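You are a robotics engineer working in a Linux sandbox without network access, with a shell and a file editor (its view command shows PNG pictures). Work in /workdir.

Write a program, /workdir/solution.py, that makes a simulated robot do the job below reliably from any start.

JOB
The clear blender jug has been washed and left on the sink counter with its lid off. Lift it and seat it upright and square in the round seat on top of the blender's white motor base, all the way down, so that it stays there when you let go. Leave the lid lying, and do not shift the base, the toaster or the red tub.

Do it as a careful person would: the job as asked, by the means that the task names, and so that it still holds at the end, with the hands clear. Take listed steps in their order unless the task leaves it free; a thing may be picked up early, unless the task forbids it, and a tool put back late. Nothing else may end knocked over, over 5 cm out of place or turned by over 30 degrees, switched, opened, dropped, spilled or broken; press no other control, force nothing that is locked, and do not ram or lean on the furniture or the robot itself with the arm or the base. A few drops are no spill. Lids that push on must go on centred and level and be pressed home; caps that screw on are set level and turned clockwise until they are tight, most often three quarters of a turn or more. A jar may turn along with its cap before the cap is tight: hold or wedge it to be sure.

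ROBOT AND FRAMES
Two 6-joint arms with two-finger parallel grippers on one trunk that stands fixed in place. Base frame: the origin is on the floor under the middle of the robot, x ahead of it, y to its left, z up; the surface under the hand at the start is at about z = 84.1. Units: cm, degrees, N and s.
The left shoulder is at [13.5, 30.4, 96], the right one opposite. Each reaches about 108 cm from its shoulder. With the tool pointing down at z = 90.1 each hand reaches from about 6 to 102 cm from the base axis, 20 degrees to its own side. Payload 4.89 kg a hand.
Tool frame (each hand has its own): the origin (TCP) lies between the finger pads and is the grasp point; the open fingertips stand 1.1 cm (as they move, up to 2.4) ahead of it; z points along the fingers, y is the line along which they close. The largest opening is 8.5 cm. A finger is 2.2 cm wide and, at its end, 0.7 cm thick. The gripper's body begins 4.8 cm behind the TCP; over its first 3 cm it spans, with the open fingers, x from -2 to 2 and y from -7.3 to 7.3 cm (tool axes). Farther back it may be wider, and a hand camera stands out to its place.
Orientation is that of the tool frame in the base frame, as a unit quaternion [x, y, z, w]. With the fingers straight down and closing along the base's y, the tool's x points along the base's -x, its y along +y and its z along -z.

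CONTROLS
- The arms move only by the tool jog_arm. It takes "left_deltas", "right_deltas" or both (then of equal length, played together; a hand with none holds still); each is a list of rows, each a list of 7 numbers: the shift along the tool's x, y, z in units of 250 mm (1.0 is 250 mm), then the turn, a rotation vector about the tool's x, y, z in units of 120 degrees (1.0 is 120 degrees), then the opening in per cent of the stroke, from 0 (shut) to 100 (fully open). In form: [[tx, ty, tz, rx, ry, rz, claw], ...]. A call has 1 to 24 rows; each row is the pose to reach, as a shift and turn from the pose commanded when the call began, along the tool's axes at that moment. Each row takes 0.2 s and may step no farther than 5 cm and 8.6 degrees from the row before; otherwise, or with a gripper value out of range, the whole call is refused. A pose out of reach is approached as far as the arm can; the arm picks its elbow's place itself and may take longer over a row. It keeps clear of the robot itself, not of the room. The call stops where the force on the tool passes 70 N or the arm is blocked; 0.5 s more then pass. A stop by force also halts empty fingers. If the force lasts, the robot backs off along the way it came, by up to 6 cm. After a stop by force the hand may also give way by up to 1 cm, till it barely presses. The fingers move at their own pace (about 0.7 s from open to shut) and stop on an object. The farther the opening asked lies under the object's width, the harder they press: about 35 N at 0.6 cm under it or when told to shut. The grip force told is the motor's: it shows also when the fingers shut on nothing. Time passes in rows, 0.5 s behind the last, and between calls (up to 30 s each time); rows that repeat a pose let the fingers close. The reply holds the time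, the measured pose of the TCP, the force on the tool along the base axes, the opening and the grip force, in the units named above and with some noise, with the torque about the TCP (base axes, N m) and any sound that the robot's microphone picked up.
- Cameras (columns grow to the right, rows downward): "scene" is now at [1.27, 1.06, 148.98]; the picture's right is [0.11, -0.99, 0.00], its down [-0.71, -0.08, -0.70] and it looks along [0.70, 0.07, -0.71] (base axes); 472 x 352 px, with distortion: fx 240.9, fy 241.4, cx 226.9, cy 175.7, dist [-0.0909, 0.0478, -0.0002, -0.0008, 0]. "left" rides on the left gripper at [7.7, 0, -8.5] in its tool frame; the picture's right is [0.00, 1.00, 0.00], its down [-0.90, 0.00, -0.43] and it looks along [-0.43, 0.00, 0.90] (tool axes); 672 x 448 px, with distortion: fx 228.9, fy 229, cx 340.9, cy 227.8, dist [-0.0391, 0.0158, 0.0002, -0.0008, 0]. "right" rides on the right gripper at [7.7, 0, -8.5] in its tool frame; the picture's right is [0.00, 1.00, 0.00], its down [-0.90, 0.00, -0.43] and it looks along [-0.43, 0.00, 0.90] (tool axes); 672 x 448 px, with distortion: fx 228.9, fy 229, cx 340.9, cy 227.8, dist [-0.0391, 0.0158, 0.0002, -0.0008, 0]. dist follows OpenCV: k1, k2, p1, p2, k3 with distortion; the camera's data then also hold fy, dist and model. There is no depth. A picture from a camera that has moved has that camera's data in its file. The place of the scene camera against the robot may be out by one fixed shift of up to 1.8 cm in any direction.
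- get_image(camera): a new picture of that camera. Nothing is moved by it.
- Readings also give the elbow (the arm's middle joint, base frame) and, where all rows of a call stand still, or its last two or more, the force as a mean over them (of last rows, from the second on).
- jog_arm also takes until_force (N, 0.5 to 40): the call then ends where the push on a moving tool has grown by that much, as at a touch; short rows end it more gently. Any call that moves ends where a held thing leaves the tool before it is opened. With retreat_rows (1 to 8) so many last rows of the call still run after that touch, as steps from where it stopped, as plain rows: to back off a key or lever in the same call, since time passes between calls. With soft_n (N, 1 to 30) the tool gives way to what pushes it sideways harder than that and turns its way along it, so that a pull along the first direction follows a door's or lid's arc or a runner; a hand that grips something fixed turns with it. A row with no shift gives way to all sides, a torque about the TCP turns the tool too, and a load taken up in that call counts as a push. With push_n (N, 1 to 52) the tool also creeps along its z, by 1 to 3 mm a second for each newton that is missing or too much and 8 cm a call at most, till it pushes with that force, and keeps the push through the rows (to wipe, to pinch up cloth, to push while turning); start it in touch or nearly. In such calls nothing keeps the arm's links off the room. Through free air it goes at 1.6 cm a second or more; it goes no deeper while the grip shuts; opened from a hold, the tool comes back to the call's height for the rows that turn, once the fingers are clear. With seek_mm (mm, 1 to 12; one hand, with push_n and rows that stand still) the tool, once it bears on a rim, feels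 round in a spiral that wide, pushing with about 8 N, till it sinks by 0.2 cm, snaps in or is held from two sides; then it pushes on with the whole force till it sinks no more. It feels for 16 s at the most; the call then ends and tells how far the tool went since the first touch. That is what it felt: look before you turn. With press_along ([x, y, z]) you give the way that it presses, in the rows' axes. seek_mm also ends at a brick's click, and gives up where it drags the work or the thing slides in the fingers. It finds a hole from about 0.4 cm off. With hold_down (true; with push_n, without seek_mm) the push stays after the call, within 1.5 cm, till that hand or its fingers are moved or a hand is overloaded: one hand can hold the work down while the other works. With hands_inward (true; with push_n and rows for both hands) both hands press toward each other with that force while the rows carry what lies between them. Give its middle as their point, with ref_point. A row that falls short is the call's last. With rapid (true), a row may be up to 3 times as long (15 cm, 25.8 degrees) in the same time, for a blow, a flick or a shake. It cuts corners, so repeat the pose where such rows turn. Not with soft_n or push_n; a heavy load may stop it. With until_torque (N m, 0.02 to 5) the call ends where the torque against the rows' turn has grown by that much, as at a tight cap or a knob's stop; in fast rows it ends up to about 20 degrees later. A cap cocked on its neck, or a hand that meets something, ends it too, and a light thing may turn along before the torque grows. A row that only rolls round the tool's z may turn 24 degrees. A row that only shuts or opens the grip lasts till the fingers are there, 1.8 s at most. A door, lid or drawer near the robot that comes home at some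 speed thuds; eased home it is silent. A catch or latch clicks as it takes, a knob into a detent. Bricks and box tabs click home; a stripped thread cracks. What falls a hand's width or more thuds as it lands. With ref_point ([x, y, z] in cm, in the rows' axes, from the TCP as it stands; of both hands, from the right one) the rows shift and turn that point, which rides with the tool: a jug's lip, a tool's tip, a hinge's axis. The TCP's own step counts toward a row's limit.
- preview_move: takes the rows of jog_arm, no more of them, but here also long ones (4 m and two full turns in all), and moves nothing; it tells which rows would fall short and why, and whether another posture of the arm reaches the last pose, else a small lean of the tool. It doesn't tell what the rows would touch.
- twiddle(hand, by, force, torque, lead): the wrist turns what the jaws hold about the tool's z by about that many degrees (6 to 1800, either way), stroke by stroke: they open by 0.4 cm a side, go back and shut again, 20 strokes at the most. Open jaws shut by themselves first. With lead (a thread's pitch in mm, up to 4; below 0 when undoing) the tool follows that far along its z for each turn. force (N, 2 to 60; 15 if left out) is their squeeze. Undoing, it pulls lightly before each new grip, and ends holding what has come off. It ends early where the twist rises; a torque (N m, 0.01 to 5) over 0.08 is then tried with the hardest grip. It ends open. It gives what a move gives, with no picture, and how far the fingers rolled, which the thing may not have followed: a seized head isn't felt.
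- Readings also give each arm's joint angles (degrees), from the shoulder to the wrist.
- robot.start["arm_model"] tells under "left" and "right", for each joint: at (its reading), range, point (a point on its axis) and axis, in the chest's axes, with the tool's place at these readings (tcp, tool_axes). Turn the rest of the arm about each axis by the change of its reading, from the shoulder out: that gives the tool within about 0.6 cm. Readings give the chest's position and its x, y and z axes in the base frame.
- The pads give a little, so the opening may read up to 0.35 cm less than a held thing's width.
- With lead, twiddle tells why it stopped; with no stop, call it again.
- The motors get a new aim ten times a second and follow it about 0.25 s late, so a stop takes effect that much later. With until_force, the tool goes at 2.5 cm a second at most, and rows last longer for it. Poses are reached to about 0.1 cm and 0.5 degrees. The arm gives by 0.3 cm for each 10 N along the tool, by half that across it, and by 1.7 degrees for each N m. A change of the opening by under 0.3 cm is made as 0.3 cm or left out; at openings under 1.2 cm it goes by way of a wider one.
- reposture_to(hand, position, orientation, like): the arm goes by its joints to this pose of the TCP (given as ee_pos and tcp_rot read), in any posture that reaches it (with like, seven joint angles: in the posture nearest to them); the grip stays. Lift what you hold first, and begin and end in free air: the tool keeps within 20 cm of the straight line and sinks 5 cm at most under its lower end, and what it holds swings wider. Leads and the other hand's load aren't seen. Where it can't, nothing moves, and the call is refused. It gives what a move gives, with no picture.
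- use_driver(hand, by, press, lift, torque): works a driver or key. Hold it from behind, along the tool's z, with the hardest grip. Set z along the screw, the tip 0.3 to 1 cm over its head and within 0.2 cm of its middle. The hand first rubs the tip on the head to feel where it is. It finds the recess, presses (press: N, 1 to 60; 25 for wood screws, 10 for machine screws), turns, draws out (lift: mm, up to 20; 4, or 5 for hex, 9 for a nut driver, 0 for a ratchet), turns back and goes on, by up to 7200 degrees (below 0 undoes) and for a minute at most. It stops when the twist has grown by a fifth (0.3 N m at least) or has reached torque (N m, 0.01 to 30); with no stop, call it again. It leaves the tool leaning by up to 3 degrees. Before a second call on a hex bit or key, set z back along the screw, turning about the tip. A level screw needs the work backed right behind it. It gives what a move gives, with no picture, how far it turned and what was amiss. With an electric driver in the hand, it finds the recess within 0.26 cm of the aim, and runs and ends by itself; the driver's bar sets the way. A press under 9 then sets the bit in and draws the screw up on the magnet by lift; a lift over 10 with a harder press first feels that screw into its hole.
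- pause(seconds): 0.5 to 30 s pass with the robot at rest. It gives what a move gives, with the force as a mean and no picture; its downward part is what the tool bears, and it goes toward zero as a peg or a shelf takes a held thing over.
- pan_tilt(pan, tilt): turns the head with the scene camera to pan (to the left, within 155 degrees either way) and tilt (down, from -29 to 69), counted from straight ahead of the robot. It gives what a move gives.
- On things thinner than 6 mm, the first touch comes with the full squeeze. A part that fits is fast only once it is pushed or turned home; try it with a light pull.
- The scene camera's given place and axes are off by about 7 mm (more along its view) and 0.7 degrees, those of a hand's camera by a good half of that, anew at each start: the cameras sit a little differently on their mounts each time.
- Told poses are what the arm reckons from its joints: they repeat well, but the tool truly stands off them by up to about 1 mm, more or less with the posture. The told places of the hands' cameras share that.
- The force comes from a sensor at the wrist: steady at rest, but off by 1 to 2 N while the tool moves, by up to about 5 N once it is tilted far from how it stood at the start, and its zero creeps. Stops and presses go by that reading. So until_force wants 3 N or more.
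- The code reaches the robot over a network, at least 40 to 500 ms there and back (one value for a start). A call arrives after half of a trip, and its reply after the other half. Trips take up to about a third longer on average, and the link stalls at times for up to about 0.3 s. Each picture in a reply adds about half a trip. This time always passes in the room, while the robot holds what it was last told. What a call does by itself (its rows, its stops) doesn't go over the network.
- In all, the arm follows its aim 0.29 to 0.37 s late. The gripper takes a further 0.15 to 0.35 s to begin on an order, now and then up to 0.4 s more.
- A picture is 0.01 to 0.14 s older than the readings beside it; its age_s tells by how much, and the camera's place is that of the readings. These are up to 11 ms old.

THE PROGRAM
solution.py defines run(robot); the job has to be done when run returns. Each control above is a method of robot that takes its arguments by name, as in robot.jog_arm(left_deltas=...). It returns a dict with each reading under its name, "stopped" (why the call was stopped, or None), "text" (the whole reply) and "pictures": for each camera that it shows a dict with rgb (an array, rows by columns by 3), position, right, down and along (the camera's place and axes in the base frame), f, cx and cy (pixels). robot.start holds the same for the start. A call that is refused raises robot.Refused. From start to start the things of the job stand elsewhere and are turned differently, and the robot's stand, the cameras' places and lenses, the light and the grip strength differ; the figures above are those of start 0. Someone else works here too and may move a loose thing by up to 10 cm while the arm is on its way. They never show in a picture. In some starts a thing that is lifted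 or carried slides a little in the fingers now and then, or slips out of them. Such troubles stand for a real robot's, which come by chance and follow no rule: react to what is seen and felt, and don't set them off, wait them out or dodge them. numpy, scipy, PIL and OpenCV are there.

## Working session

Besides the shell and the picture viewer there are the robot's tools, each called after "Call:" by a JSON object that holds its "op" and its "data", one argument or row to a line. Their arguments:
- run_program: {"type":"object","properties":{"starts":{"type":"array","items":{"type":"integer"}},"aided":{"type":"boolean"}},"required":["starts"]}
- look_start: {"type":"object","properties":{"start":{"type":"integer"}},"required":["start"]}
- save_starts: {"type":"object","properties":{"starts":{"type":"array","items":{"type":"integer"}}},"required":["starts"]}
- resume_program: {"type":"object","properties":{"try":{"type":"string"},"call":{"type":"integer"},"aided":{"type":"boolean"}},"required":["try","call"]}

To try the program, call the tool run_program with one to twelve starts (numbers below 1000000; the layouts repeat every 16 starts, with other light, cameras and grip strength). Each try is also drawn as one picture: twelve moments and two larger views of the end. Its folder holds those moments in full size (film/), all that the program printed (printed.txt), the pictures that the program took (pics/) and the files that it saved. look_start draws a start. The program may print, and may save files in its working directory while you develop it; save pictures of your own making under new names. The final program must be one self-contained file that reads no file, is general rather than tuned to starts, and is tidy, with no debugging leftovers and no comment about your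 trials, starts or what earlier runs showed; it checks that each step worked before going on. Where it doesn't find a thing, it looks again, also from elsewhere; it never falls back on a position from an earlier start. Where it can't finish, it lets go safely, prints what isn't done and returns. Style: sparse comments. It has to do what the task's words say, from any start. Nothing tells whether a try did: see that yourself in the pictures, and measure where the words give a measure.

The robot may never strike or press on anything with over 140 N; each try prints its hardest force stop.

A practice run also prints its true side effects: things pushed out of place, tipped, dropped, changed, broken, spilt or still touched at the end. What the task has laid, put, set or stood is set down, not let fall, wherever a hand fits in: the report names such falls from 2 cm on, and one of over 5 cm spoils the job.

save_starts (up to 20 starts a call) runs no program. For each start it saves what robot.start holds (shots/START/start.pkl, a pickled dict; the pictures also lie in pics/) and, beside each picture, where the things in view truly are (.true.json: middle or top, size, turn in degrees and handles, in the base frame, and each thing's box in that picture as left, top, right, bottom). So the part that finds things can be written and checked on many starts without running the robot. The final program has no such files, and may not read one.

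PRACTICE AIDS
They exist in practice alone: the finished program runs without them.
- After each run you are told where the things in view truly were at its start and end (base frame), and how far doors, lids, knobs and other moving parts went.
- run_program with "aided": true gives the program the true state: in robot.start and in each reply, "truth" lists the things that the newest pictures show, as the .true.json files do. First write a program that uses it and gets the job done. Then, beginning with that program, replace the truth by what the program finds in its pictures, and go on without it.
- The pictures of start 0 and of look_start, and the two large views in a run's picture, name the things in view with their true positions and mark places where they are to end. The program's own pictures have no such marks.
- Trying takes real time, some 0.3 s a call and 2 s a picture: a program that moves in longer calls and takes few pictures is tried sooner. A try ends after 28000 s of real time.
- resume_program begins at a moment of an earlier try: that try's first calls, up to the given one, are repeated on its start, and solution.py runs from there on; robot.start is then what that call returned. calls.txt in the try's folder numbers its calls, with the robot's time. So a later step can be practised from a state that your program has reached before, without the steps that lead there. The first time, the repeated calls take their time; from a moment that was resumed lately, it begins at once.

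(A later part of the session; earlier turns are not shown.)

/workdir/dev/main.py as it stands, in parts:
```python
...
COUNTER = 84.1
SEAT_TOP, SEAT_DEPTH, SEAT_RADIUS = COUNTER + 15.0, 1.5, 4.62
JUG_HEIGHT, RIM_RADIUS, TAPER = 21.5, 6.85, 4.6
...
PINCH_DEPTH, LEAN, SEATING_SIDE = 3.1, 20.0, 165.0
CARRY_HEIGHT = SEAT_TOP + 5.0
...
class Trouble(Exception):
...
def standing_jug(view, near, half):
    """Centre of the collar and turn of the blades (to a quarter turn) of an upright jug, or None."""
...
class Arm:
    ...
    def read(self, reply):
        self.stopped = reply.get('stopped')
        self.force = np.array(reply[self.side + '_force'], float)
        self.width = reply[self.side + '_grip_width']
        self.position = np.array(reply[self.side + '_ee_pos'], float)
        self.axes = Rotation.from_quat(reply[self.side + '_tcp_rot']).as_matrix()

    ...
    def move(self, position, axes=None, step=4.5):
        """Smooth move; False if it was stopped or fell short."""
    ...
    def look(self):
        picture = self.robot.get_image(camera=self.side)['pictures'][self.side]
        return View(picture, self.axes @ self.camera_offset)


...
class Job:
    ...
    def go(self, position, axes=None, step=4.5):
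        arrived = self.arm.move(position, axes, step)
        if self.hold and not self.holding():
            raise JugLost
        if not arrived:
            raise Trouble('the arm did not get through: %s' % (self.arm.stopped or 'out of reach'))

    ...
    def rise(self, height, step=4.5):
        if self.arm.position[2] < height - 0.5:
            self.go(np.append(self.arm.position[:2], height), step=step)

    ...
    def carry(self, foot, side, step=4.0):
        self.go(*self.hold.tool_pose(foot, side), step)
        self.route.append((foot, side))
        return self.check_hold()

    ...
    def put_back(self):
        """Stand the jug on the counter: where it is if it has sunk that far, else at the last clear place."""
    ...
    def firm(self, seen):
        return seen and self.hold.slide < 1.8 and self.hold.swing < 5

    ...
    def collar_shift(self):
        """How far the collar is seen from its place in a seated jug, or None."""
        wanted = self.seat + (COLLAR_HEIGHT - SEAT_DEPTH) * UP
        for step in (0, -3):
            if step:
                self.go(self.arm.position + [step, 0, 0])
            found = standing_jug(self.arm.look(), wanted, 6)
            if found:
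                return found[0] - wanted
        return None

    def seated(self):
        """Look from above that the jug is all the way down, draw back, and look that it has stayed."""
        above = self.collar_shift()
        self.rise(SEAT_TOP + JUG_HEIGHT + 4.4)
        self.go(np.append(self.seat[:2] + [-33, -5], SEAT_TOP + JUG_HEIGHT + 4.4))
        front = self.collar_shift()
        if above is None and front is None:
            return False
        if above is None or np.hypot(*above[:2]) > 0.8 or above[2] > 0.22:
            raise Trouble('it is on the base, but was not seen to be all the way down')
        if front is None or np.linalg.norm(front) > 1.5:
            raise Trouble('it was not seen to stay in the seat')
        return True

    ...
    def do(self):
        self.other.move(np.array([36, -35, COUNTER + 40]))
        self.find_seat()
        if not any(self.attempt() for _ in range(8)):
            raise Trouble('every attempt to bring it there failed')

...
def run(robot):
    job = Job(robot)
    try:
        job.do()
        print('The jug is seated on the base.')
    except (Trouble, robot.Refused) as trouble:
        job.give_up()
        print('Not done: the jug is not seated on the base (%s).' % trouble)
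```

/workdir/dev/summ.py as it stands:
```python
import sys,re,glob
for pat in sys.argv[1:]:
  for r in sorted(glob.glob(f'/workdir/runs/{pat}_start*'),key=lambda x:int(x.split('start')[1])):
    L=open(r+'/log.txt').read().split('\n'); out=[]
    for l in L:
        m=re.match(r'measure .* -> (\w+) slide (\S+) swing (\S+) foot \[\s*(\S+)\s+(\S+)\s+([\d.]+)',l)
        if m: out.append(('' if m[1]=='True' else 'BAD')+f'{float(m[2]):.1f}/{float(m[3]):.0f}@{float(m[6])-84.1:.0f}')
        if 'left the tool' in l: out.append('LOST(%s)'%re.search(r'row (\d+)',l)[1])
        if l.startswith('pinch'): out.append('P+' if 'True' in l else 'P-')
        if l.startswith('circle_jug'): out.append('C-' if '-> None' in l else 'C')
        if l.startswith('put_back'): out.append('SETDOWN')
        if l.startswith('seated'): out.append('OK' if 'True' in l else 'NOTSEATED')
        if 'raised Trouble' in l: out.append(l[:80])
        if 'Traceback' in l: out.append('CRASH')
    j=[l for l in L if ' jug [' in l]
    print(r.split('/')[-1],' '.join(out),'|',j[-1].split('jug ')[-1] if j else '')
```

Call:
{"op": "run_program", "data": {
  "starts": [28,30,31,32,33,34,35],
  "aided": true
}}

```text
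start 28: the program ran to its end; ended at 137 s after 88 calls; force stops 0; side effects: none; picture: runs/016_start28/film.png
truly, at the start (base frame, cm): blender jug middle [31.4, 13.6, 94.9], turned 37.0 degrees; blender seat top [70.9, 46.5, 97.6], turned -25.0 degrees; blender plug middle [45.4, 52.3, 86.7], turned -9.0 degrees; toaster lever middle [55.0, 25.7, 96.0], slid to -0.0 (shut 0.0, open 6.8); blender cord middle [45.0, 44.7, 84.7]; red tub lid middle [67.4, 7.0, 100.8], turned 0.0 degrees; toaster cancel button middle [48.5, 25.6, 87.5], slid to -0.0 (shut 0.0, open 0.2); toaster middle [57.6, 27.1, 92.6], turned -62.0 degrees; toaster browning dial middle [51.0, 20.2, 87.5], turned to 100.0 degrees (shut 0.0, open 250.0); red tub middle [67.4, 7.0, 92.4], turned 0.0 degrees; blender dial middle [67.1, 38.4, 89.6], turned to 0.0 degrees (shut 0.0, open 120.0)
truly, at the end (base frame, cm): blender jug middle [72.0, 44.6, 108.4], turned -69.0 degrees; blender seat top [70.9, 46.5, 97.6], turned -25.0 degrees; toaster lever middle [55.0, 25.7, 96.0], slid to -0.0 (shut 0.0, open 6.8); tissue pack middle [41.5, -36.0, 87.9], turned -8.0 degrees; blender plug middle [45.4, 52.3, 86.7], turned -9.0 degrees; blender cord middle [45.0, 44.7, 84.7]; toaster middle [57.6, 27.1, 92.6], turned -62.0 degrees; toaster cancel button middle [48.5, 25.6, 87.5], slid to -0.0 (shut 0.0, open 0.2)
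truly, parts that move: toaster lever slides from 0 (shut) to 68 (open) mm: -0 at the start, -0 to -0 on the way, -0 at the end; toaster cancel button slides from 0 (shut) to 2 (open) mm: -0 at the start, -0 to -0 on the way, -0 at the end; toaster browning dial turns from 0 (shut) to 250 (open) degrees: 100 at the start, 100 to 100 on the way, 100 at the end; blender dial turns from 0 (shut) to 120 (open) degrees: 0 at the start, 0 to 0 on the way, 0 at the end
The jug is seated on the base.

start 30: the program ran to its end; ended at 103 s after 63 calls; force stops 0; side effects: none; picture: runs/016_start30/film.png
truly, at the start (base frame, cm): blender jug middle [52.2, 24.6, 94.9], turned 40.0 degrees; blender seat top [90.9, 56.5, 97.6], turned -25.0 degrees; toaster lever middle [75.0, 35.7, 96.0], slid to -0.0 (shut 0.0, open 6.8); toaster cancel button middle [68.5, 35.6, 87.5], slid to -0.0 (shut 0.0, open 0.2)
truly, at the end (base frame, cm): blender jug middle [91.7, 54.8, 108.4], turned -66.0 degrees; blender seat top [90.9, 56.5, 97.6], turned -25.0 degrees; toaster lever middle [75.0, 35.7, 96.0], slid to -0.0 (shut 0.0, open 6.8); blender plug middle [65.4, 62.3, 86.7], turned -9.0 degrees; blender cord middle [65.0, 54.7, 84.7]; toaster middle [77.6, 37.1, 92.6], turned -62.0 degrees; toaster cancel button middle [68.5, 35.6, 87.5], slid to -0.0 (shut 0.0, open 0.2)
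truly, parts that move: toaster lever slides from 0 (shut) to 68 (open) mm: -0 at the start, -0 to -0 on the way, -0 at the end; toaster cancel button slides from 0 (shut) to 2 (open) mm: -0 at the start, -0 to -0 on the way, -0 at the end; toaster browning dial turns from 0 (shut) to 250 (open) degrees: 100 at the start, 100 to 100 on the way, 100 at the end; blender dial turns from 0 (shut) to 120 (open) degrees: 0 at the start, 0 to 0 on the way, 0 at the end
The jug is seated on the base.

start 31: the program ran to its end; ended at 82 s after 52 calls; force stops 0; side effects: none; picture: runs/016_start31/film.png
truly, at the start (base frame, cm): blender jug middle [33.3, 11.7, 94.9], turned 124.0 degrees; blender seat top [70.9, 46.5, 97.6], turned -25.0 degrees; red tub lid middle [67.4, 7.0, 100.8], turned 0.0 degrees; toaster lever middle [55.0, 25.7, 96.0], slid to -0.0 (shut 0.0, open 6.8); blender plug middle [45.4, 52.3, 86.7], turned -9.0 degrees; blender cord middle [45.0, 44.7, 84.7]; toaster browning dial middle [51.0, 20.2, 87.5], turned to 100.0 degrees (shut 0.0, open 250.0)
truly, at the end (base frame, cm): blender jug middle [71.9, 48.9, 109.2], turned 77.0 degrees; blender seat top [70.9, 46.5, 97.6], turned -25.0 degrees; toaster lever middle [55.0, 25.7, 96.0], slid to -0.0 (shut 0.0, open 6.8); tissue pack middle [41.5, -36.0, 87.9], turned -8.0 degrees; blender plug middle [45.4, 52.3, 86.7], turned -9.0 degrees; blender cord middle [45.0, 44.7, 84.7]; toaster middle [57.6, 27.1, 92.6], turned -62.0 degrees; toaster cancel button middle [48.5, 25.6, 87.5], slid to -0.0 (shut 0.0, open 0.2)
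truly, parts that move: toaster lever slides from 0 (shut) to 68 (open) mm: -0 at the start, -0 to -0 on the way, -0 at the end; toaster browning dial turns from 0 (shut) to 250 (open) degrees: 100 at the start, 100 to 100 on the way, 100 at the end; toaster cancel button slides from 0 (shut) to 2 (open) mm: -0 at the start, -0 to -0 on the way, -0 at the end; blender dial turns from 0 (shut) to 120 (open) degrees: 0 at the start, 0 to 0 on the way, 0 at the end
Not done: the jug is not seated on the base (it is on the base, but was not seen to be all the way down).

start 32: the program ran to its end; ended at 110 s after 65 calls; force stops 0; side effects: none; picture: runs/016_start32/film.png
truly, at the start (base frame, cm): blender jug middle [36.4, 8.2, 94.9], turned -95.0 degrees; blender seat top [70.9, 46.5, 97.6], turned -25.0 degrees; toaster lever middle [55.0, 25.7, 96.0], slid to -0.0 (shut 0.0, open 6.8); red tub lid middle [67.4, 7.0, 100.8], turned 0.0 degrees; blender plug middle [45.4, 52.3, 86.7], turned -9.0 degrees; blender cord middle [45.0, 44.7, 84.7]; toaster middle [57.6, 27.1, 92.6], turned -62.0 degrees; toaster cancel button middle [48.5, 25.6, 87.5], slid to -0.0 (shut 0.0, open 0.2); toaster browning dial middle [51.0, 20.2, 87.5], turned to 100.0 degrees (shut 0.0, open 250.0); red tub middle [67.4, 7.0, 92.4], turned 0.0 degrees; blender dial middle [67.1, 38.4, 89.6], turned to 0.0 degrees (shut 0.0, open 120.0); blender middle [70.9, 46.4, 91.6], turned -25.0 degrees
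truly, at the end (base frame, cm): blender jug middle [69.4, 45.2, 108.4], turned -139.0 degrees; blender seat top [70.9, 46.5, 97.6], turned -25.0 degrees; toaster lever middle [55.0, 25.7, 96.0], slid to -0.0 (shut 0.0, open 6.8); tissue pack middle [41.5, -36.0, 87.9], turned -8.0 degrees; blender plug middle [45.4, 52.3, 86.7], turned -9.0 degrees; blender cord middle [45.0, 44.7, 84.7]; toaster middle [57.6, 27.1, 92.6], turned -62.0 degrees; toaster cancel button middle [48.5, 25.6, 87.5], slid to -0.0 (shut 0.0, open 0.2)
truly, parts that move: toaster lever slides from 0 (shut) to 68 (open) mm: -0 at the start, -0 to -0 on the way, -0 at the end; toaster cancel button slides from 0 (shut) to 2 (open) mm: -0 at the start, -0 to -0 on the way, -0 at the end; toaster browning dial turns from 0 (shut) to 250 (open) degrees: 100 at the start, 100 to 100 on the way, 100 at the end; blender dial turns from 0 (shut) to 120 (open) degrees: 0 at the start, 0 to 0 on the way, 0 at the end
The jug is seated on the base.

start 33: the program ran to its end; ended at 135 s after 94 calls; force stops 0; side effects: none; picture: runs/016_start33/film.png
truly, at the start (base frame, cm): blender jug middle [47.0, 28.7, 94.9], turned -109.0 degrees; blender seat top [90.9, 61.5, 97.6], turned -25.0 degrees; toaster lever middle [75.0, 40.7, 96.0], slid to -0.0 (shut 0.0, open 6.8); toaster cancel button middle [68.5, 40.6, 87.5], slid to -0.0 (shut 0.0, open 0.2); blender cord middle [65.0, 59.7, 84.7]; toaster browning dial middle [71.0, 35.2, 87.5], turned to 100.0 degrees (shut 0.0, open 250.0); tissue pack middle [61.5, -21.0, 87.9], turned -8.0 degrees; blender plug middle [65.4, 67.3, 86.7], turned -9.0 degrees; toaster middle [77.6, 42.1, 92.6], turned -62.0 degrees
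truly, at the end (base frame, cm): blender jug middle [89.3, 60.1, 108.4], turned -139.0 degrees; blender seat top [90.9, 61.5, 97.6], turned -25.0 degrees; toaster lever middle [75.0, 40.7, 96.0], slid to -0.0 (shut 0.0, open 6.8); blender plug middle [65.4, 67.3, 86.7], turned -9.0 degrees; blender cord middle [65.0, 59.7, 84.7]; toaster middle [77.6, 42.1, 92.6], turned -62.0 degrees; toaster cancel button middle [68.5, 40.6, 87.5], slid to -0.0 (shut 0.0, open 0.2)
truly, parts that move: toaster lever slides from 0 (shut) to 68 (open) mm: -0 at the start, -0 to -0 on the way, -0 at the end; toaster cancel button slides from 0 (shut) to 2 (open) mm: -0 at the start, -0 to -0 on the way, -0 at the end; toaster browning dial turns from 0 (shut) to 250 (open) degrees: 100 at the start, 100 to 100 on the way, 100 at the end; blender dial turns from 0 (shut) to 120 (open) degrees: 0 at the start, 0 to 0 on the way, 0 at the end
The jug is seated on the base.

start 34: the program ran to its end; ended at 134 s after 68 calls; force stops 0; side effects: none; picture: runs/016_start34/film.png
truly, at the start (base frame, cm): blender jug middle [52.9, 31.8, 94.9], turned 88.0 degrees; blender seat top [90.9, 56.5, 97.6], turned -25.0 degrees
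truly, at the end (base frame, cm): blender jug middle [91.8, 58.7, 108.4], turned 75.0 degrees; blender seat top [90.9, 56.5, 97.6], turned -25.0 degrees; toaster lever middle [75.0, 35.7, 96.0], slid to -0.0 (shut 0.0, open 6.8); blender plug middle [65.4, 62.3, 86.7], turned -9.0 degrees; blender cord middle [65.0, 54.7, 84.7]; toaster middle [77.6, 37.1, 92.6], turned -62.0 degrees; toaster cancel button middle [68.5, 35.6, 87.5], slid to -0.0 (shut 0.0, open 0.2)
truly, parts that move: toaster lever slides from 0 (shut) to 68 (open) mm: -0 at the start, -0 to -0 on the way, -0 at the end; blender dial turns from 0 (shut) to 120 (open) degrees: 0 at the start, 0 to 0 on the way, 0 at the end; toaster browning dial turns from 0 (shut) to 250 (open) degrees: 100 at the start, 100 to 100 on the way, 100 at the end; toaster cancel button slides from 0 (shut) to 2 (open) mm: -0 at the start, -0 to -0 on the way, -0 at the end
The jug is seated on the base.

start 35: the program ran to its end; ended at 97 s after 52 calls; force stops 0; side effects: none; picture: runs/016_start35/film.png
truly, at the start (base frame, cm): blender jug middle [52.3, 20.5, 94.9], turned 48.0 degrees; blender seat top [90.9, 56.5, 97.6], turned -25.0 degrees; blender plug middle [65.4, 62.3, 86.7], turned -9.0 degrees; blender cord middle [65.0, 54.7, 84.7]; toaster lever middle [75.0, 35.7, 96.0], slid to -0.0 (shut 0.0, open 6.8); toaster cancel button middle [68.5, 35.6, 87.5], slid to -0.0 (shut 0.0, open 0.2); toaster middle [77.6, 37.1, 92.6], turned -62.0 degrees
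truly, at the end (base frame, cm): blender jug middle [92.0, 58.4, 109.4], turned 73.0 degrees; blender seat top [90.9, 56.5, 97.6], turned -25.0 degrees; toaster lever middle [75.0, 35.7, 96.0], slid to -0.0 (shut 0.0, open 6.8); blender plug middle [65.4, 62.3, 86.7], turned -9.0 degrees; blender cord middle [65.0, 54.7, 84.7]; toaster middle [77.6, 37.1, 92.6], turned -62.0 degrees; toaster cancel button middle [68.5, 35.6, 87.5], slid to -0.0 (shut 0.0, open 0.2)
truly, parts that move: toaster lever slides from 0 (shut) to 68 (open) mm: -0 at the start, -0 to -0 on the way, -0 at the end; toaster cancel button slides from 0 (shut) to 2 (open) mm: -0 at the start, -0 to -0 on the way, -0 at the end; blender dial turns from 0 (shut) to 120 (open) degrees: 0 at the start, 0 to 0 on the way, 0 at the end; toaster browning dial turns from 0 (shut) to 250 (open) degrees: 100 at the start, 100 to 100 on the way, 100 at the end
Not done: the jug is not seated on the base (it is on the base, but was not seen to be all the way down).
```

```bash
cd /workdir && python dev/summ.py 016 | cut -c1-420; grep -H '^collar_shift' runs/016_start*/log.txt | sed 's/runs.016_//; s/.log.txt:collar_shift//; s/cpu.*//'; awk '/INJECT/{f=1} f' runs/016_start34/log.txt | cut -c1-130 | head -24
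```

```text
016_start28 C P- C P+ -0.0/1@3 0.0/1@3 -0.0/1@3 -0.1/1@3 0.1/1@3 -0.1/1@3 -0.1/1@3 0.0/1@20 0.1/1@19 4.3/1@14 3.6/1@15 3.6/2@15 1.9/1@15 2.0/1@13 OK | [71.23 46.61 97.65] yaw -69.0 tilt 0
016_start30 C P+ -0.2/1@3 -0.2/1@3 -0.2/1@3 -0.1/1@3 -0.2/1@3 -0.3/1@3 -0.1/0@20 -0.0/0@19 3.9/1@15 -0.7/1@15 -0.6/1@14 OK | [90.83 56.76 97.65] yaw -66.0 tilt 0
016_start31 C P+ -0.3/0@3 -0.2/0@3 -0.2/0@3 -0.2/0@3 -0.2/1@3 -0.3/1@3 -0.2/1@3 -0.1/1@20 0.0/1@19 NOTSEATED seated raised Trouble('it is on the base, but was not seen to be all the way dow attempt raised Trouble('it is on the base, but was not seen to be all the way do | [71.42 46.81 98.45] yaw 77.0 tilt 8
016_start32 C P+ -0.1/0@3 0.0/0@3 0.1/0@3 0.1/0@3 0.1/0@3 0.1/0@3 0.1/1@3 0.1/0@20 0.3/0@19 4.8/1@14 3.6/1@14 3.3/1@13 OK | [71.02 46.61 97.65] yaw -139.0 tilt 0
016_start33 C P+ 0.1/0@3 0.1/0@3 0.1/0@3 0.2/0@3 0.2/0@3 0.1/0@3 0.3/0@20 0.3/1@19 5.3/2@14 3.3/2@14 3.2/2@15 2.8/2@15 2.8/2@15 4.0/1@13 4.1/1@15 3.6/1@14 3.5/1@14 -0.1/2@15 0.0/4@15 0.0/3@13 OK | [90.92 61.51 97.65] yaw -139.0 tilt 0
016_start34 C P+ -0.0/0@3 0.0/1@3 0.0/0@3 0.1/1@3 0.0/1@3 0.0/1@20 0.1/0@19 5.1/0@15 4.6/0@15 4.4/1@15 1.8/0@15 1.9/0@13 OK | [91.24 56.62 97.65] yaw 75.0 tilt 0
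016_start35 C P+ -0.0/1@3 0.0/1@3 -0.0/1@3 0.1/1@3 0.0/1@3 -0.1/1@3 -0.1/1@3 -0.1/1@20 -0.0/1@19 NOTSEATED seated raised Trouble('it is on the base, but was not seen to be all the way dow attempt raised Trouble('it is on the base, but was not seen to be all the way do | [91.37 56.34 98.65] yaw 73.0 tilt 7
start28 [.] -> [ 0.34 -0.1  -0.33]  
start28 [.] -> [0.09 0.17 0.05]  
start30 [.] -> [-0.05  0.1  -0.04]  
start30 [.] -> [-0.3   0.02  0.36]  
start31 [.] -> [-0.51 -0.33  0.77]  
start31 [.] -> [ 0.35 -0.22  0.03]  
start32 [.] -> [ 0.16 -0.   -0.22]  
start32 [.] -> [0.05 0.1  0.14]  
start33 [.] -> [ 0.08 -0.18 -0.18]  
start33 [.] -> [-0.06 -0.29  0.14]  
start34 [.] -> [ 0.47  0.05 -0.25]  
start34 [.] -> [ 0.64  0.41 -0.17]  
start35 [.] -> [-0.4  -0.15  0.66]  
start35 [.] -> [ 0.42 -0.11  0.24]  
INJECT 0.3 4.8 0
  #42 jog_arm t=86.1 [ 84.63  58.6  122.4 ] F [ 1.5  0.1 -6.6] w 0.45 q [ -17   42    0   26   82  105 -123]  
  #43 jog_arm t=89.3 [ 84.57  58.53 122.37] F [2.8 0.5 1.2] w 1.01 q [ -17   41    0   27   82  105 -123]  
  #44 jog_arm t=91.6 [ 84.58  58.55 122.34] F [ 2.  -0.2  1. ] w 0.38 q [ -17   42    0   26   82  105 -123]  
  #45 picture 18 left jug [90.94 56.72 98.95] yaw 75.0 tilt 2
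measure [., .] -> True slide 5.08 swing 0.3 foot [90.71 56.75 98.8 ] cpu 0.1
  #46 jog_arm t=94.3 [ 84.6   58.54 122.35] F [ 2.7 -0.2  1. ] w 1.01 q [ -17   42    0   26   82  105 -123]  
  #47 jog_arm t=96.0 [ 84.64  58.49 121.83] F [ 3.  -0.2  0. ] w 1.01 q [ -17   41    0   28   83  105 -123] stopped in row 4 (lef
  #48 jog_arm t=99.0 [ 84.61  58.56 121.86] F [ 2.5 -0.3 -1.5] w 0.38 q [ -17   41    0   27   83  105 -123]  
  #49 picture 19 left jug [90.94 56.72 98.95] yaw 75.0 tilt 2
measure [., .] -> True slide 4.63 swing 0.2 foot [90.73 56.74 98.76] cpu 0.1
regrip [.] -> None  cpu 0.1
  #50 jog_arm t=101.2 [ 84.55  58.27 122.66] F [ 1.9  0.6 -6.8] w 0.38 q [ -17   42    0   25   81  105 -123]  
  #51 jog_arm t=103.1 [ 84.45  58.23 121.91] F [ 0.5  0.1 -0.1] w 0.38 q [ -17   40    0   30   85  105 -122] stopped in row 5 (le
  #52 picture 20 left jug [90.78 56.71 99.05] yaw 76.0 tilt 3
measure [., .] -> True slide 4.42 swing 1.1 foot [90.46 56.91 98.97] cpu 0.1
lower [., [90.93 56.56 96.8 ], 165.00] -> True  cpu 0.1
  #53 jog_arm t=106.6 [ 84.61  58.21 121.84] F [2.6 0.3 1.6] w 1.01 q [ -17   40    0   31   86  104 -123]  
  #54 jog_arm t=109.2 [ 84.55  58.22 119.21] F [ 3.   0.  -0.1] w 1.01 q [ -17   38    0   37   90  104 -123] stopped in row 9 (le
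  #55 jog_arm t=112.3 [ 84.52  58.27 119.22] F [ 1.9 -0.2 -0.9] w 0.35 q [ -17   38    0   36   89  105 -123]  
  #56 picture 21 left jug [90.74 56.52 99.05] yaw 75.0 tilt 2
measure [., .] -> True slide 1.84 swing 0.4 foot [90.69 56.72 98.9 ] cpu 0.1
regrip [.] -> None  cpu 0.1
  #57 jog_arm t=114.5 [ 84.77  58.4  120.09] F [ 1.9  0.2 -6.6] w 0.38 q [ -17   39    0   34   88  104 -123]  
```

```bash
cd /workdir && cat > dev/patch.py <<'EOF'
p='dev/main.py'
s=open(p).read()
def rep(a,b,n=1):
    global s
    assert s.count(a)==n,(a,s.count(a))
    s=s.replace(a,b)
rep('''        self.rise(SEAT_TOP + JUG_HEIGHT + 4.4)
''','')
rep('''        for step in (0, -3):
            if step:
                self.go(self.arm.position + [step, 0, 0])
            found = standing_jug(self.arm.look(), wanted, 6)
            if found:
                return found[0] - wanted
        return None
''','''        found = standing_jug(self.arm.look(), wanted, 6)
        if found is None:
            self.go(self.arm.position + [-3, 0, 0])
            found = standing_jug(self.arm.look(), wanted, 6)
        return None if found is None else found[0] - wanted
''')
rep("'it is on the base, but was not seen to be all the way down'","'the jug is on the base, but was not seen to be all the way down'")
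rep("'it was not seen to stay in the seat'","'the jug was not seen to stay in the seat'")
rep("'every attempt to bring it there failed'","'every attempt to bring the jug there failed'")
rep("print('Not done: the jug is not seated on the base (%s).' % trouble)","print('Seating the jug on the base is not done: %s.' % trouble)")
rep('''        self.other.move(np.array([36, -35, COUNTER + 40]))
''','''        self.other.move(np.array([36, -35, COUNTER + 40]))
        if self.other.stopped:
            raise Trouble('the right arm could not be moved out of the way')
''')
open(p,'w').write(s)
EOF
python dev/patch.py; sed -n '/^class Hold/,$p' dev/main.py; python - <<'EOF'
import ast,re
src=open('/workdir/dev/main.py').read(); t=ast.parse(src)
names=set()
for n in ast.walk(t):
    if isinstance(n,(ast.FunctionDef,ast.ClassDef)): names.add(n.name)
    if isinstance(n,ast.Name) and isinstance(n.ctx,ast.Store): names.add(n.id)
    if isinstance(n,ast.Attribute) and isinstance(n.ctx,ast.Store): names.add(n.attr)
print('used once:',[n for n in names if len(re.findall(r'\b'+n+r'\b',src))<2])
EOF
```

```text
class Hold:
    """Where the jug sits in the hand, in the tool's axes."""

    def __init__(self, flat):
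        point, axes = pinch_pose(np.zeros(3), flat)
        self.flat, self.planned_frame, self.planned_centre = flat, axes.T, axes.T @ (COLLAR_HEIGHT * UP - point)
        self.centre, self.slide, self.swing, self.hinge = self.planned_centre, 0.0, 0.0, UP

    def update(self, centre):
        axis = self.planned_frame[:, 2]
        drop = -self.planned_centre @ axis
        aside = self.planned_centre + drop * axis
        self.centre, self.slide = centre, float(np.sqrt(centre @ centre - aside @ aside) - drop)
        turned = np.cross(unit(self.planned_centre - self.slide * axis), unit(centre))
        self.swing, self.hinge = float(np.degrees(np.linalg.norm(turned))), unit(turned)

    def frame(self, most_swing=90):
        return turn(self.hinge, min(self.swing, most_swing)) @ self.planned_frame

    def foot(self, arm):
        return arm.position + arm.axes @ (self.centre - COLLAR_HEIGHT * self.frame()[:, 2])

    def tool_pose(self, foot, side):
        """Pose that stands the jug upright there; a wide swing is not followed, as the jug then hangs free."""
        axes = turn(UP, side - self.flat) @ self.frame(6).T
        return foot + COLLAR_HEIGHT * UP - axes @ self.centre, axes

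    def measure(self, arm):
        view, frame = arm.look(), arm.axes @ self.frame()
        start = arm.position + arm.axes @ self.centre
        fits = []
        for slide in np.arange(-0.6 - self.slide, 5.0 - self.slide, 0.7):
            points = grid(start - slide * frame[:, 2], 2.4, 0.13).reshape(-1, 3)
            scores = foot_score(view, points, frame, 36)
            fits.append((scores.max(), points[scores.argmax()]))
        fits = [climb(lambda c: foot_score(view, c, frame), c, view.steps(c, 0.06, 0.3), 4)
                for _, c in sorted(fits, key=lambda f: -f[0])[:3]]
        centre, score = max(fits, key=lambda f: f[1])
        if score < 0.21:
            return False
        self.update(arm.axes.T @ (centre - arm.position))
        return True


# ---------------------------------------------------------------- the job

class Job:
    def __init__(self, robot):
        self.robot = robot
        self.arm, self.other = Arm(robot, 'left'), Arm(robot, 'right')
        self.shoulder = np.add(robot.start['chest position'], robot.start['arm_model']['left']['point'][0])
        self.views = [View(p) for p in robot.start['pictures'].values()]
        self.hold = self.seat = self.seat_sight = self.last_place = None
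        self.route, self.empty_force = [], 0.0

    def go(self, position, axes=None, step=4.5):
        arrived = self.arm.move(position, axes, step)
        if self.hold and not self.holding():
            raise JugLost
        if not arrived:
            raise Trouble('the arm did not get through: %s' % (self.arm.stopped or 'out of reach'))

    def holding(self):
        return self.arm.width > 0.15

    def rise(self, height, step=4.5):
        if self.arm.position[2] < height - 0.5:
            self.go(np.append(self.arm.position[:2], height), step=step)

    def free_side(self, place):
        """Side of the rim that suits the arm: close by, the others swing its elbow toward the wall."""
        return float(np.interp(apart(place, self.shoulder), [42, 52], [250, 200]))

    def look_from(self, position, axes):
        self.arm.move(position, axes)
        if self.arm.stopped:
            raise Trouble('the arm was stopped: %s' % self.arm.stopped)
        return self.arm.look()

    def look_down_at(self, place, side, height):
        return self.look_from(*pinch_pose(np.array([place[0], place[1], height]), side))

    def lookouts(self, places):
        """All views so far, with new ones from each place in turn."""
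        for x, y, side, slant in places:
            self.arm.claw = 0
            self.rise(COUNTER + 33)
            axes = turn(heading(side + 90.), slant) @ pinch_pose(np.zeros(3), side)[1]
            self.views.append(self.look_from(np.array([x, y, COUNTER + 41]), axes))
            self.views.append(View(self.robot.get_image(camera='scene')['pictures']['scene']))
            yield self.views

    def find_seat(self):
        for views in self.lookouts([(42, 38, 215, 20), (50, 28, 215, 30), (44, 15, 200, 25)]):
            for score, place in seat_candidates(views)[:2]:
                if score < 0.8:
                    continue
                front = place + [-24, -8, 0]
                view = self.look_down_at(front, SEATING_SIDE + 40, CARRY_HEIGHT)
                self.views.append(view)
                score, place = seat_candidates([view], place, 12)[0]
                if score < 0.25:
                    continue
                self.go(*pinch_pose(place + [-12, -2, 3], SEATING_SIDE))
                view = self.look_down_at(place, SEATING_SIDE, SEAT_TOP + 0.5)
                centre = seat_from_above(view, place)
                if centre is not None:
                    self.seat_sight = np.array(view.picture['position']), centre - view.eye, self.arm.axes
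                self.go(*pinch_pose(np.append(front[:2], CARRY_HEIGHT), SEATING_SIDE + 40))
                if centre is not None:
                    self.place_seat()
                    return
        raise Trouble("the blender's seat was not found")

    def place_seat(self):
        eye, ray, axes = self.seat_sight
        eye = eye + axes @ self.arm.camera_offset
        self.seat = eye + ray * (SEAT_TOP - eye[2]) / ray[2]

    def circle_jug(self, place):
        """Look at the jug from three sides: this finds the handle, and how the camera sits on its mount."""
        for shift in (0, 20, -15, 10):
            sights, side = [], self.free_side(place) + shift
            for swing in (-50, 0, 50):
                view = self.look_down_at(place, side + swing, COUNTER + 13)
                found = standing_jug(view, np.append(place[:2], COUNTER + COLLAR_HEIGHT), 16)
                if found:
                    place = found[0]
                    sights.append((view, self.arm.axes, *found))
                elif swing == 0 and not sights:
                    return None
            if len(sights) < 3:
                continue
            rows = np.vstack([np.hstack([np.eye(3)[:, :2], -axes]) for _, axes, _, _ in sights])
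            seen = np.concatenate([centre - (COUNTER + COLLAR_HEIGHT) * UP for _, _, centre, _ in sights])
            weight = np.tile([1, 1, 0.3], len(sights))
            fit = np.linalg.lstsq(rows * weight[:, None], seen * weight, rcond=None)[0]
            if np.abs((rows @ fit - seen) * weight).max() > 0.25 or np.linalg.norm(fit[2:]) > 2.0:
                continue
            self.arm.camera_offset = self.arm.camera_offset + fit[2:]
            self.place_seat()
            yaws = sights[-1][3] + np.arange(4) * 90.
            scores = sum(handle_scores(view, centre, yaws) for view, _, centre, _ in sights)
            if scores.max() > 1.5 * np.sort(scores)[-2]:
                return np.append(fit[:2], COUNTER), yaws[scores.argmax()]
        return None

    def on_open_counter(self, points):
        from_seat = points - self.seat
        in_reach = np.linalg.norm((points - self.shoulder)[..., :2], axis=-1) < 68
        return in_reach & (from_seat[..., 0] < -16) & (from_seat[..., 1] < 3)

    def likely_places(self):
        if self.last_place is not None and self.on_open_counter(self.last_place):
            yield self.last_place
        for views in self.lookouts([(46, 12, 230, 10), (42, 30, 230, 10)]):
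            yield from jug_candidates(views, self.on_open_counter)
        sweep = self.seat + [(x, y, 0) for y in range(-5, -90, -12) for x in (-40, -27)]
        yield from sweep[self.on_open_counter(sweep)]

    def find_jug(self):
        self.arm.claw = 0
        for place in self.likely_places():
            self.rise(COUNTER + 31)
            found = self.circle_jug(place)
            if found:
                self.views, self.last_place = [], found[0]
                return found
        raise Trouble('no upright jug was found on the counter')

    def still_there(self, foot, yaw):
        found = standing_jug(self.arm.look(), foot + COLLAR_HEIGHT * UP, 6)
        if found is None or apart(found[0], foot) > 1.5 or abs(wrap(found[1] - yaw, 90)) > 15:
            return None
        return np.append(found[0][:2], foot[2]), yaw + wrap(found[1] - yaw, 90)

    def pinch(self, foot, yaw):
        arm, wanted = self.arm, self.free_side(foot)
        flat = min(FLATS, key=lambda f: abs(wrap(yaw + f - wanted)))
        arm.claw = 45
        point, axes = pinch_pose(foot, yaw + flat)
        self.go(np.append(point[:2], max(arm.position[2], point[2] + 8)), axes)
        self.go(point + 7.5 * UP, axes)
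        found = self.still_there(foot, yaw)
        if found is None:
            return False
        foot, yaw = found
        point, axes = pinch_pose(foot, yaw + flat)
        self.go(point + 7 * UP, axes)
        touched = arm.feel(point, axes)
        found = None if touched else self.still_there(foot, yaw)
        if found and apart(found[0], foot) < 0.5:
            arm.rest()
            self.empty_force = arm.force[2]
            arm.grip(0)
            if 0.15 < arm.width < 0.6:
                self.take_hold(flat)
                self.route = [(np.append(foot[:2], LOW), yaw + flat)]
                return True
        self.let_go(foot[2])
        return False

    def take_hold(self, flat):
        self.hold = Hold(flat)
        self.arm.pivot = self.hold.centre

    def foot(self):
        return self.hold.foot(self.arm)

    def let_go(self, level):
        """Open, and rise clear of the rim of a jug that stands at that level."""
        if self.hold:
            self.last_place = self.foot()
        self.hold, self.arm.pivot = None, np.zeros(3)
        self.arm.grip(max(30, self.arm.claw))
        self.rise(level + JUG_HEIGHT + 4.2, 2.5)

    def check_hold(self):
        if not self.holding():
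            raise JugLost
        return self.hold.measure(self.arm) or self.hold.measure(self.arm)

    def carry(self, foot, side, step=4.0):
        self.go(*self.hold.tool_pose(foot, side), step)
        self.route.append((foot, side))
        return self.check_hold()

    def lower(self, foot, side):
        touched = self.arm.feel(*self.hold.tool_pose(foot, side))
        self.check_hold()
        return touched

    def bear_down(self):
        """Hand the jug's weight over to what it stands on; False if nothing takes it."""
        for _ in range(6):
            self.arm.rest()
            if self.arm.force[2] - self.empty_force > -1.5:
                return True
            self.go(self.arm.position - 0.2 * UP)
        return False

    def put_back(self):
        """Stand the jug on the counter: where it is if it has sunk that far, else at the last clear place."""
        side = self.route[-1][1]
        if self.foot()[2] > COUNTER + 1.2:
            for foot, side in reversed(self.route[:]):
                self.carry(foot, side, 3.0)
        self.lower(np.append(self.foot()[:2], COUNTER - 2), side)
        self.bear_down()
        self.let_go(COUNTER)

    def firm(self, seen):
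        return seen and self.hold.slide < 1.8 and self.hold.swing < 5

    def bring_to_base(self):
        """Keep the jug low, where a slip does no harm, until it is in front of the base; False if it was put down."""
        start, side = self.route[0]
        corner, end = (np.append(self.seat[:2] + shift, LOW) for shift in (PAST_TOASTER, BEFORE_BASE))
        stages = [(place, True) for place in np.linspace(start, corner, int(apart(start, corner) / 8) + 2)[1:]]
        stages += [((corner + end) / 2, False), (end, False)]
        seen, blocked = self.carry(start, side, 1.5), False
        for place, bare_counter in stages:
            if blocked or not self.firm(seen):
                break
            blocked = self.arm.feel(*self.hold.tool_pose(place, side))
            seen = self.check_hold()
            if not blocked:
                self.route = ([] if bare_counter else self.route) + [(place, side)]
        if not self.firm(seen):
            self.put_back()
            return False
        if blocked:
            self.carry(*self.route[-1], 1.5)
            self.carry(np.append(self.route[-1][0][:2], CARRY_HEIGHT), side)
        else:
            self.carry(end, SEATING_SIDE + 35)
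        self.carry(np.append(end[:2], CARRY_HEIGHT), SEATING_SIDE + 35)
        return True

    def regrip(self):
        """While the base bears the jug, loosen the fingers and take them back down its wall."""
        self.arm.grip(12)
        self.arm.feel(*pinch_pose(self.seat - 0.3 * UP, SEATING_SIDE))
        self.arm.grip(0)
        self.take_hold(self.hold.flat)
        self.check_hold()

    def insert(self):
        seat, floor = self.seat, self.seat - SEAT_DEPTH * UP
        self.carry(seat + (3.8 - 0.4 * self.hold.slide) * UP, SEATING_SIDE)
        if self.foot()[2] > seat[2] + 1:
            self.lower(seat + 0.8 * UP, SEATING_SIDE)
        nudges = [np.zeros(3)] + [r * heading(a + 100 * r) for r in (0.25, 0.5) for a in np.arange(0, 360, 15 / r)]
        for nudge in nudges:
            if self.hold.slide > 2.5 and self.foot()[2] < seat[2] + 0.4:
                self.regrip()
            self.go(*self.hold.tool_pose(seat + nudge + 0.6 * UP, SEATING_SIDE))
            self.lower(floor + nudge - 0.8 * UP, SEATING_SIDE)
            if self.foot()[2] < floor[2] + 0.6:
                if not self.bear_down():
                    break
                self.let_go(floor[2])
                return True
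        self.put_back()
        return False

    def collar_shift(self):
        """How far the collar is seen from its place in a seated jug, or None."""
        wanted = self.seat + (COLLAR_HEIGHT - SEAT_DEPTH) * UP
        found = standing_jug(self.arm.look(), wanted, 6)
        if found is None:
            self.go(self.arm.position + [-3, 0, 0])
            found = standing_jug(self.arm.look(), wanted, 6)
        return None if found is None else found[0] - wanted

    def seated(self):
        """Look from above that the jug is all the way down, draw back, and look that it has stayed."""
        above = self.collar_shift()
        self.go(np.append(self.seat[:2] + [-33, -5], SEAT_TOP + JUG_HEIGHT + 4.4))
        front = self.collar_shift()
        if above is None and front is None:
            return False
        if above is None or np.hypot(*above[:2]) > 0.8 or above[2] > 0.22:
            raise Trouble('the jug is on the base, but was not seen to be all the way down')
        if front is None or np.linalg.norm(front) > 1.5:
            raise Trouble('the jug was not seen to stay in the seat')
        return True

    def attempt(self):
        """Bring the jug from the counter toward the seat; True once it stands there."""
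        try:
            if not (self.pinch(*self.find_jug()) and self.bring_to_base()):
                return False
            if not self.insert():
                self.find_seat()
                return False
        except JugLost:
            over_seat = apart(self.foot(), self.seat) < 6
            self.let_go(SEAT_TOP if over_seat else COUNTER)
            if not over_seat:
                return False
        return self.seated()

    def do(self):
        self.other.move(np.array([36, -35, COUNTER + 40]))
        if self.other.stopped:
            raise Trouble('the right arm could not be moved out of the way')
        self.find_seat()
        if not any(self.attempt() for _ in range(8)):
            raise Trouble('every attempt to bring the jug there failed')

    def sink(self):
        for _ in range(3):
            if self.arm.feel(self.arm.position - 10 * UP):
                break
        self.bear_down()

    def give_up(self):
        """Stand a held jug back on the counter or, failing that, on what is under it; then lift the hand."""
        for step in (self.put_back, self.sink):
            with suppress(Trouble, JugLost, self.robot.Refused):
                if self.hold and self.holding():
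                    step()
        with suppress(Trouble, self.robot.Refused):
            if self.hold:
                self.let_go(self.foot()[2])
            self.rise(COUNTER + 33)


def run(robot):
    job = Job(robot)
    try:
        job.do()
        print('The jug is seated on the base.')
    except (Trouble, robot.Refused) as trouble:
        job.give_up()
        print('Seating the jug on the base is not done: %s.' % trouble)
used once: []
```

```bash
cd /workdir && cat > dev/patch.py <<'EOF'
p='dev/main.py'
s=open(p).read()
def rep(a,b,n=1):
    global s
    assert s.count(a)==n,(a,s.count(a))
    s=s.replace(a,b)
rep('''        if not self.firm(seen):
            self.put_back()
            return False
        if blocked:
            self.carry(*self.route[-1], 1.5)
            self.carry(np.append(self.route[-1][0][:2], CARRY_HEIGHT), side)
        else:
            self.carry(end, SEATING_SIDE + 35)
''','''        if self.firm(seen):
            seen = self.carry(*self.route[-1], 1.5) if blocked else self.carry(end, SEATING_SIDE + 35)
        if not self.firm(seen):
            self.put_back()
            return False
        if blocked:
            self.carry(np.append(self.route[-1][0][:2], CARRY_HEIGHT), side)
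''')
open(p,'w').write(s)
EOF
python dev/patch.py; cp dev/main.py dev/main_v6.py; cp dev/main.py solution.py; python -c "import solution"; awk 'length>120{print FNR": "length}' solution.py; grep -nE "open\(|truth|pickle|DEV" solution.py; wc -l solution.py; rm -rf __pycache__
```

```text
680 solution.py
```

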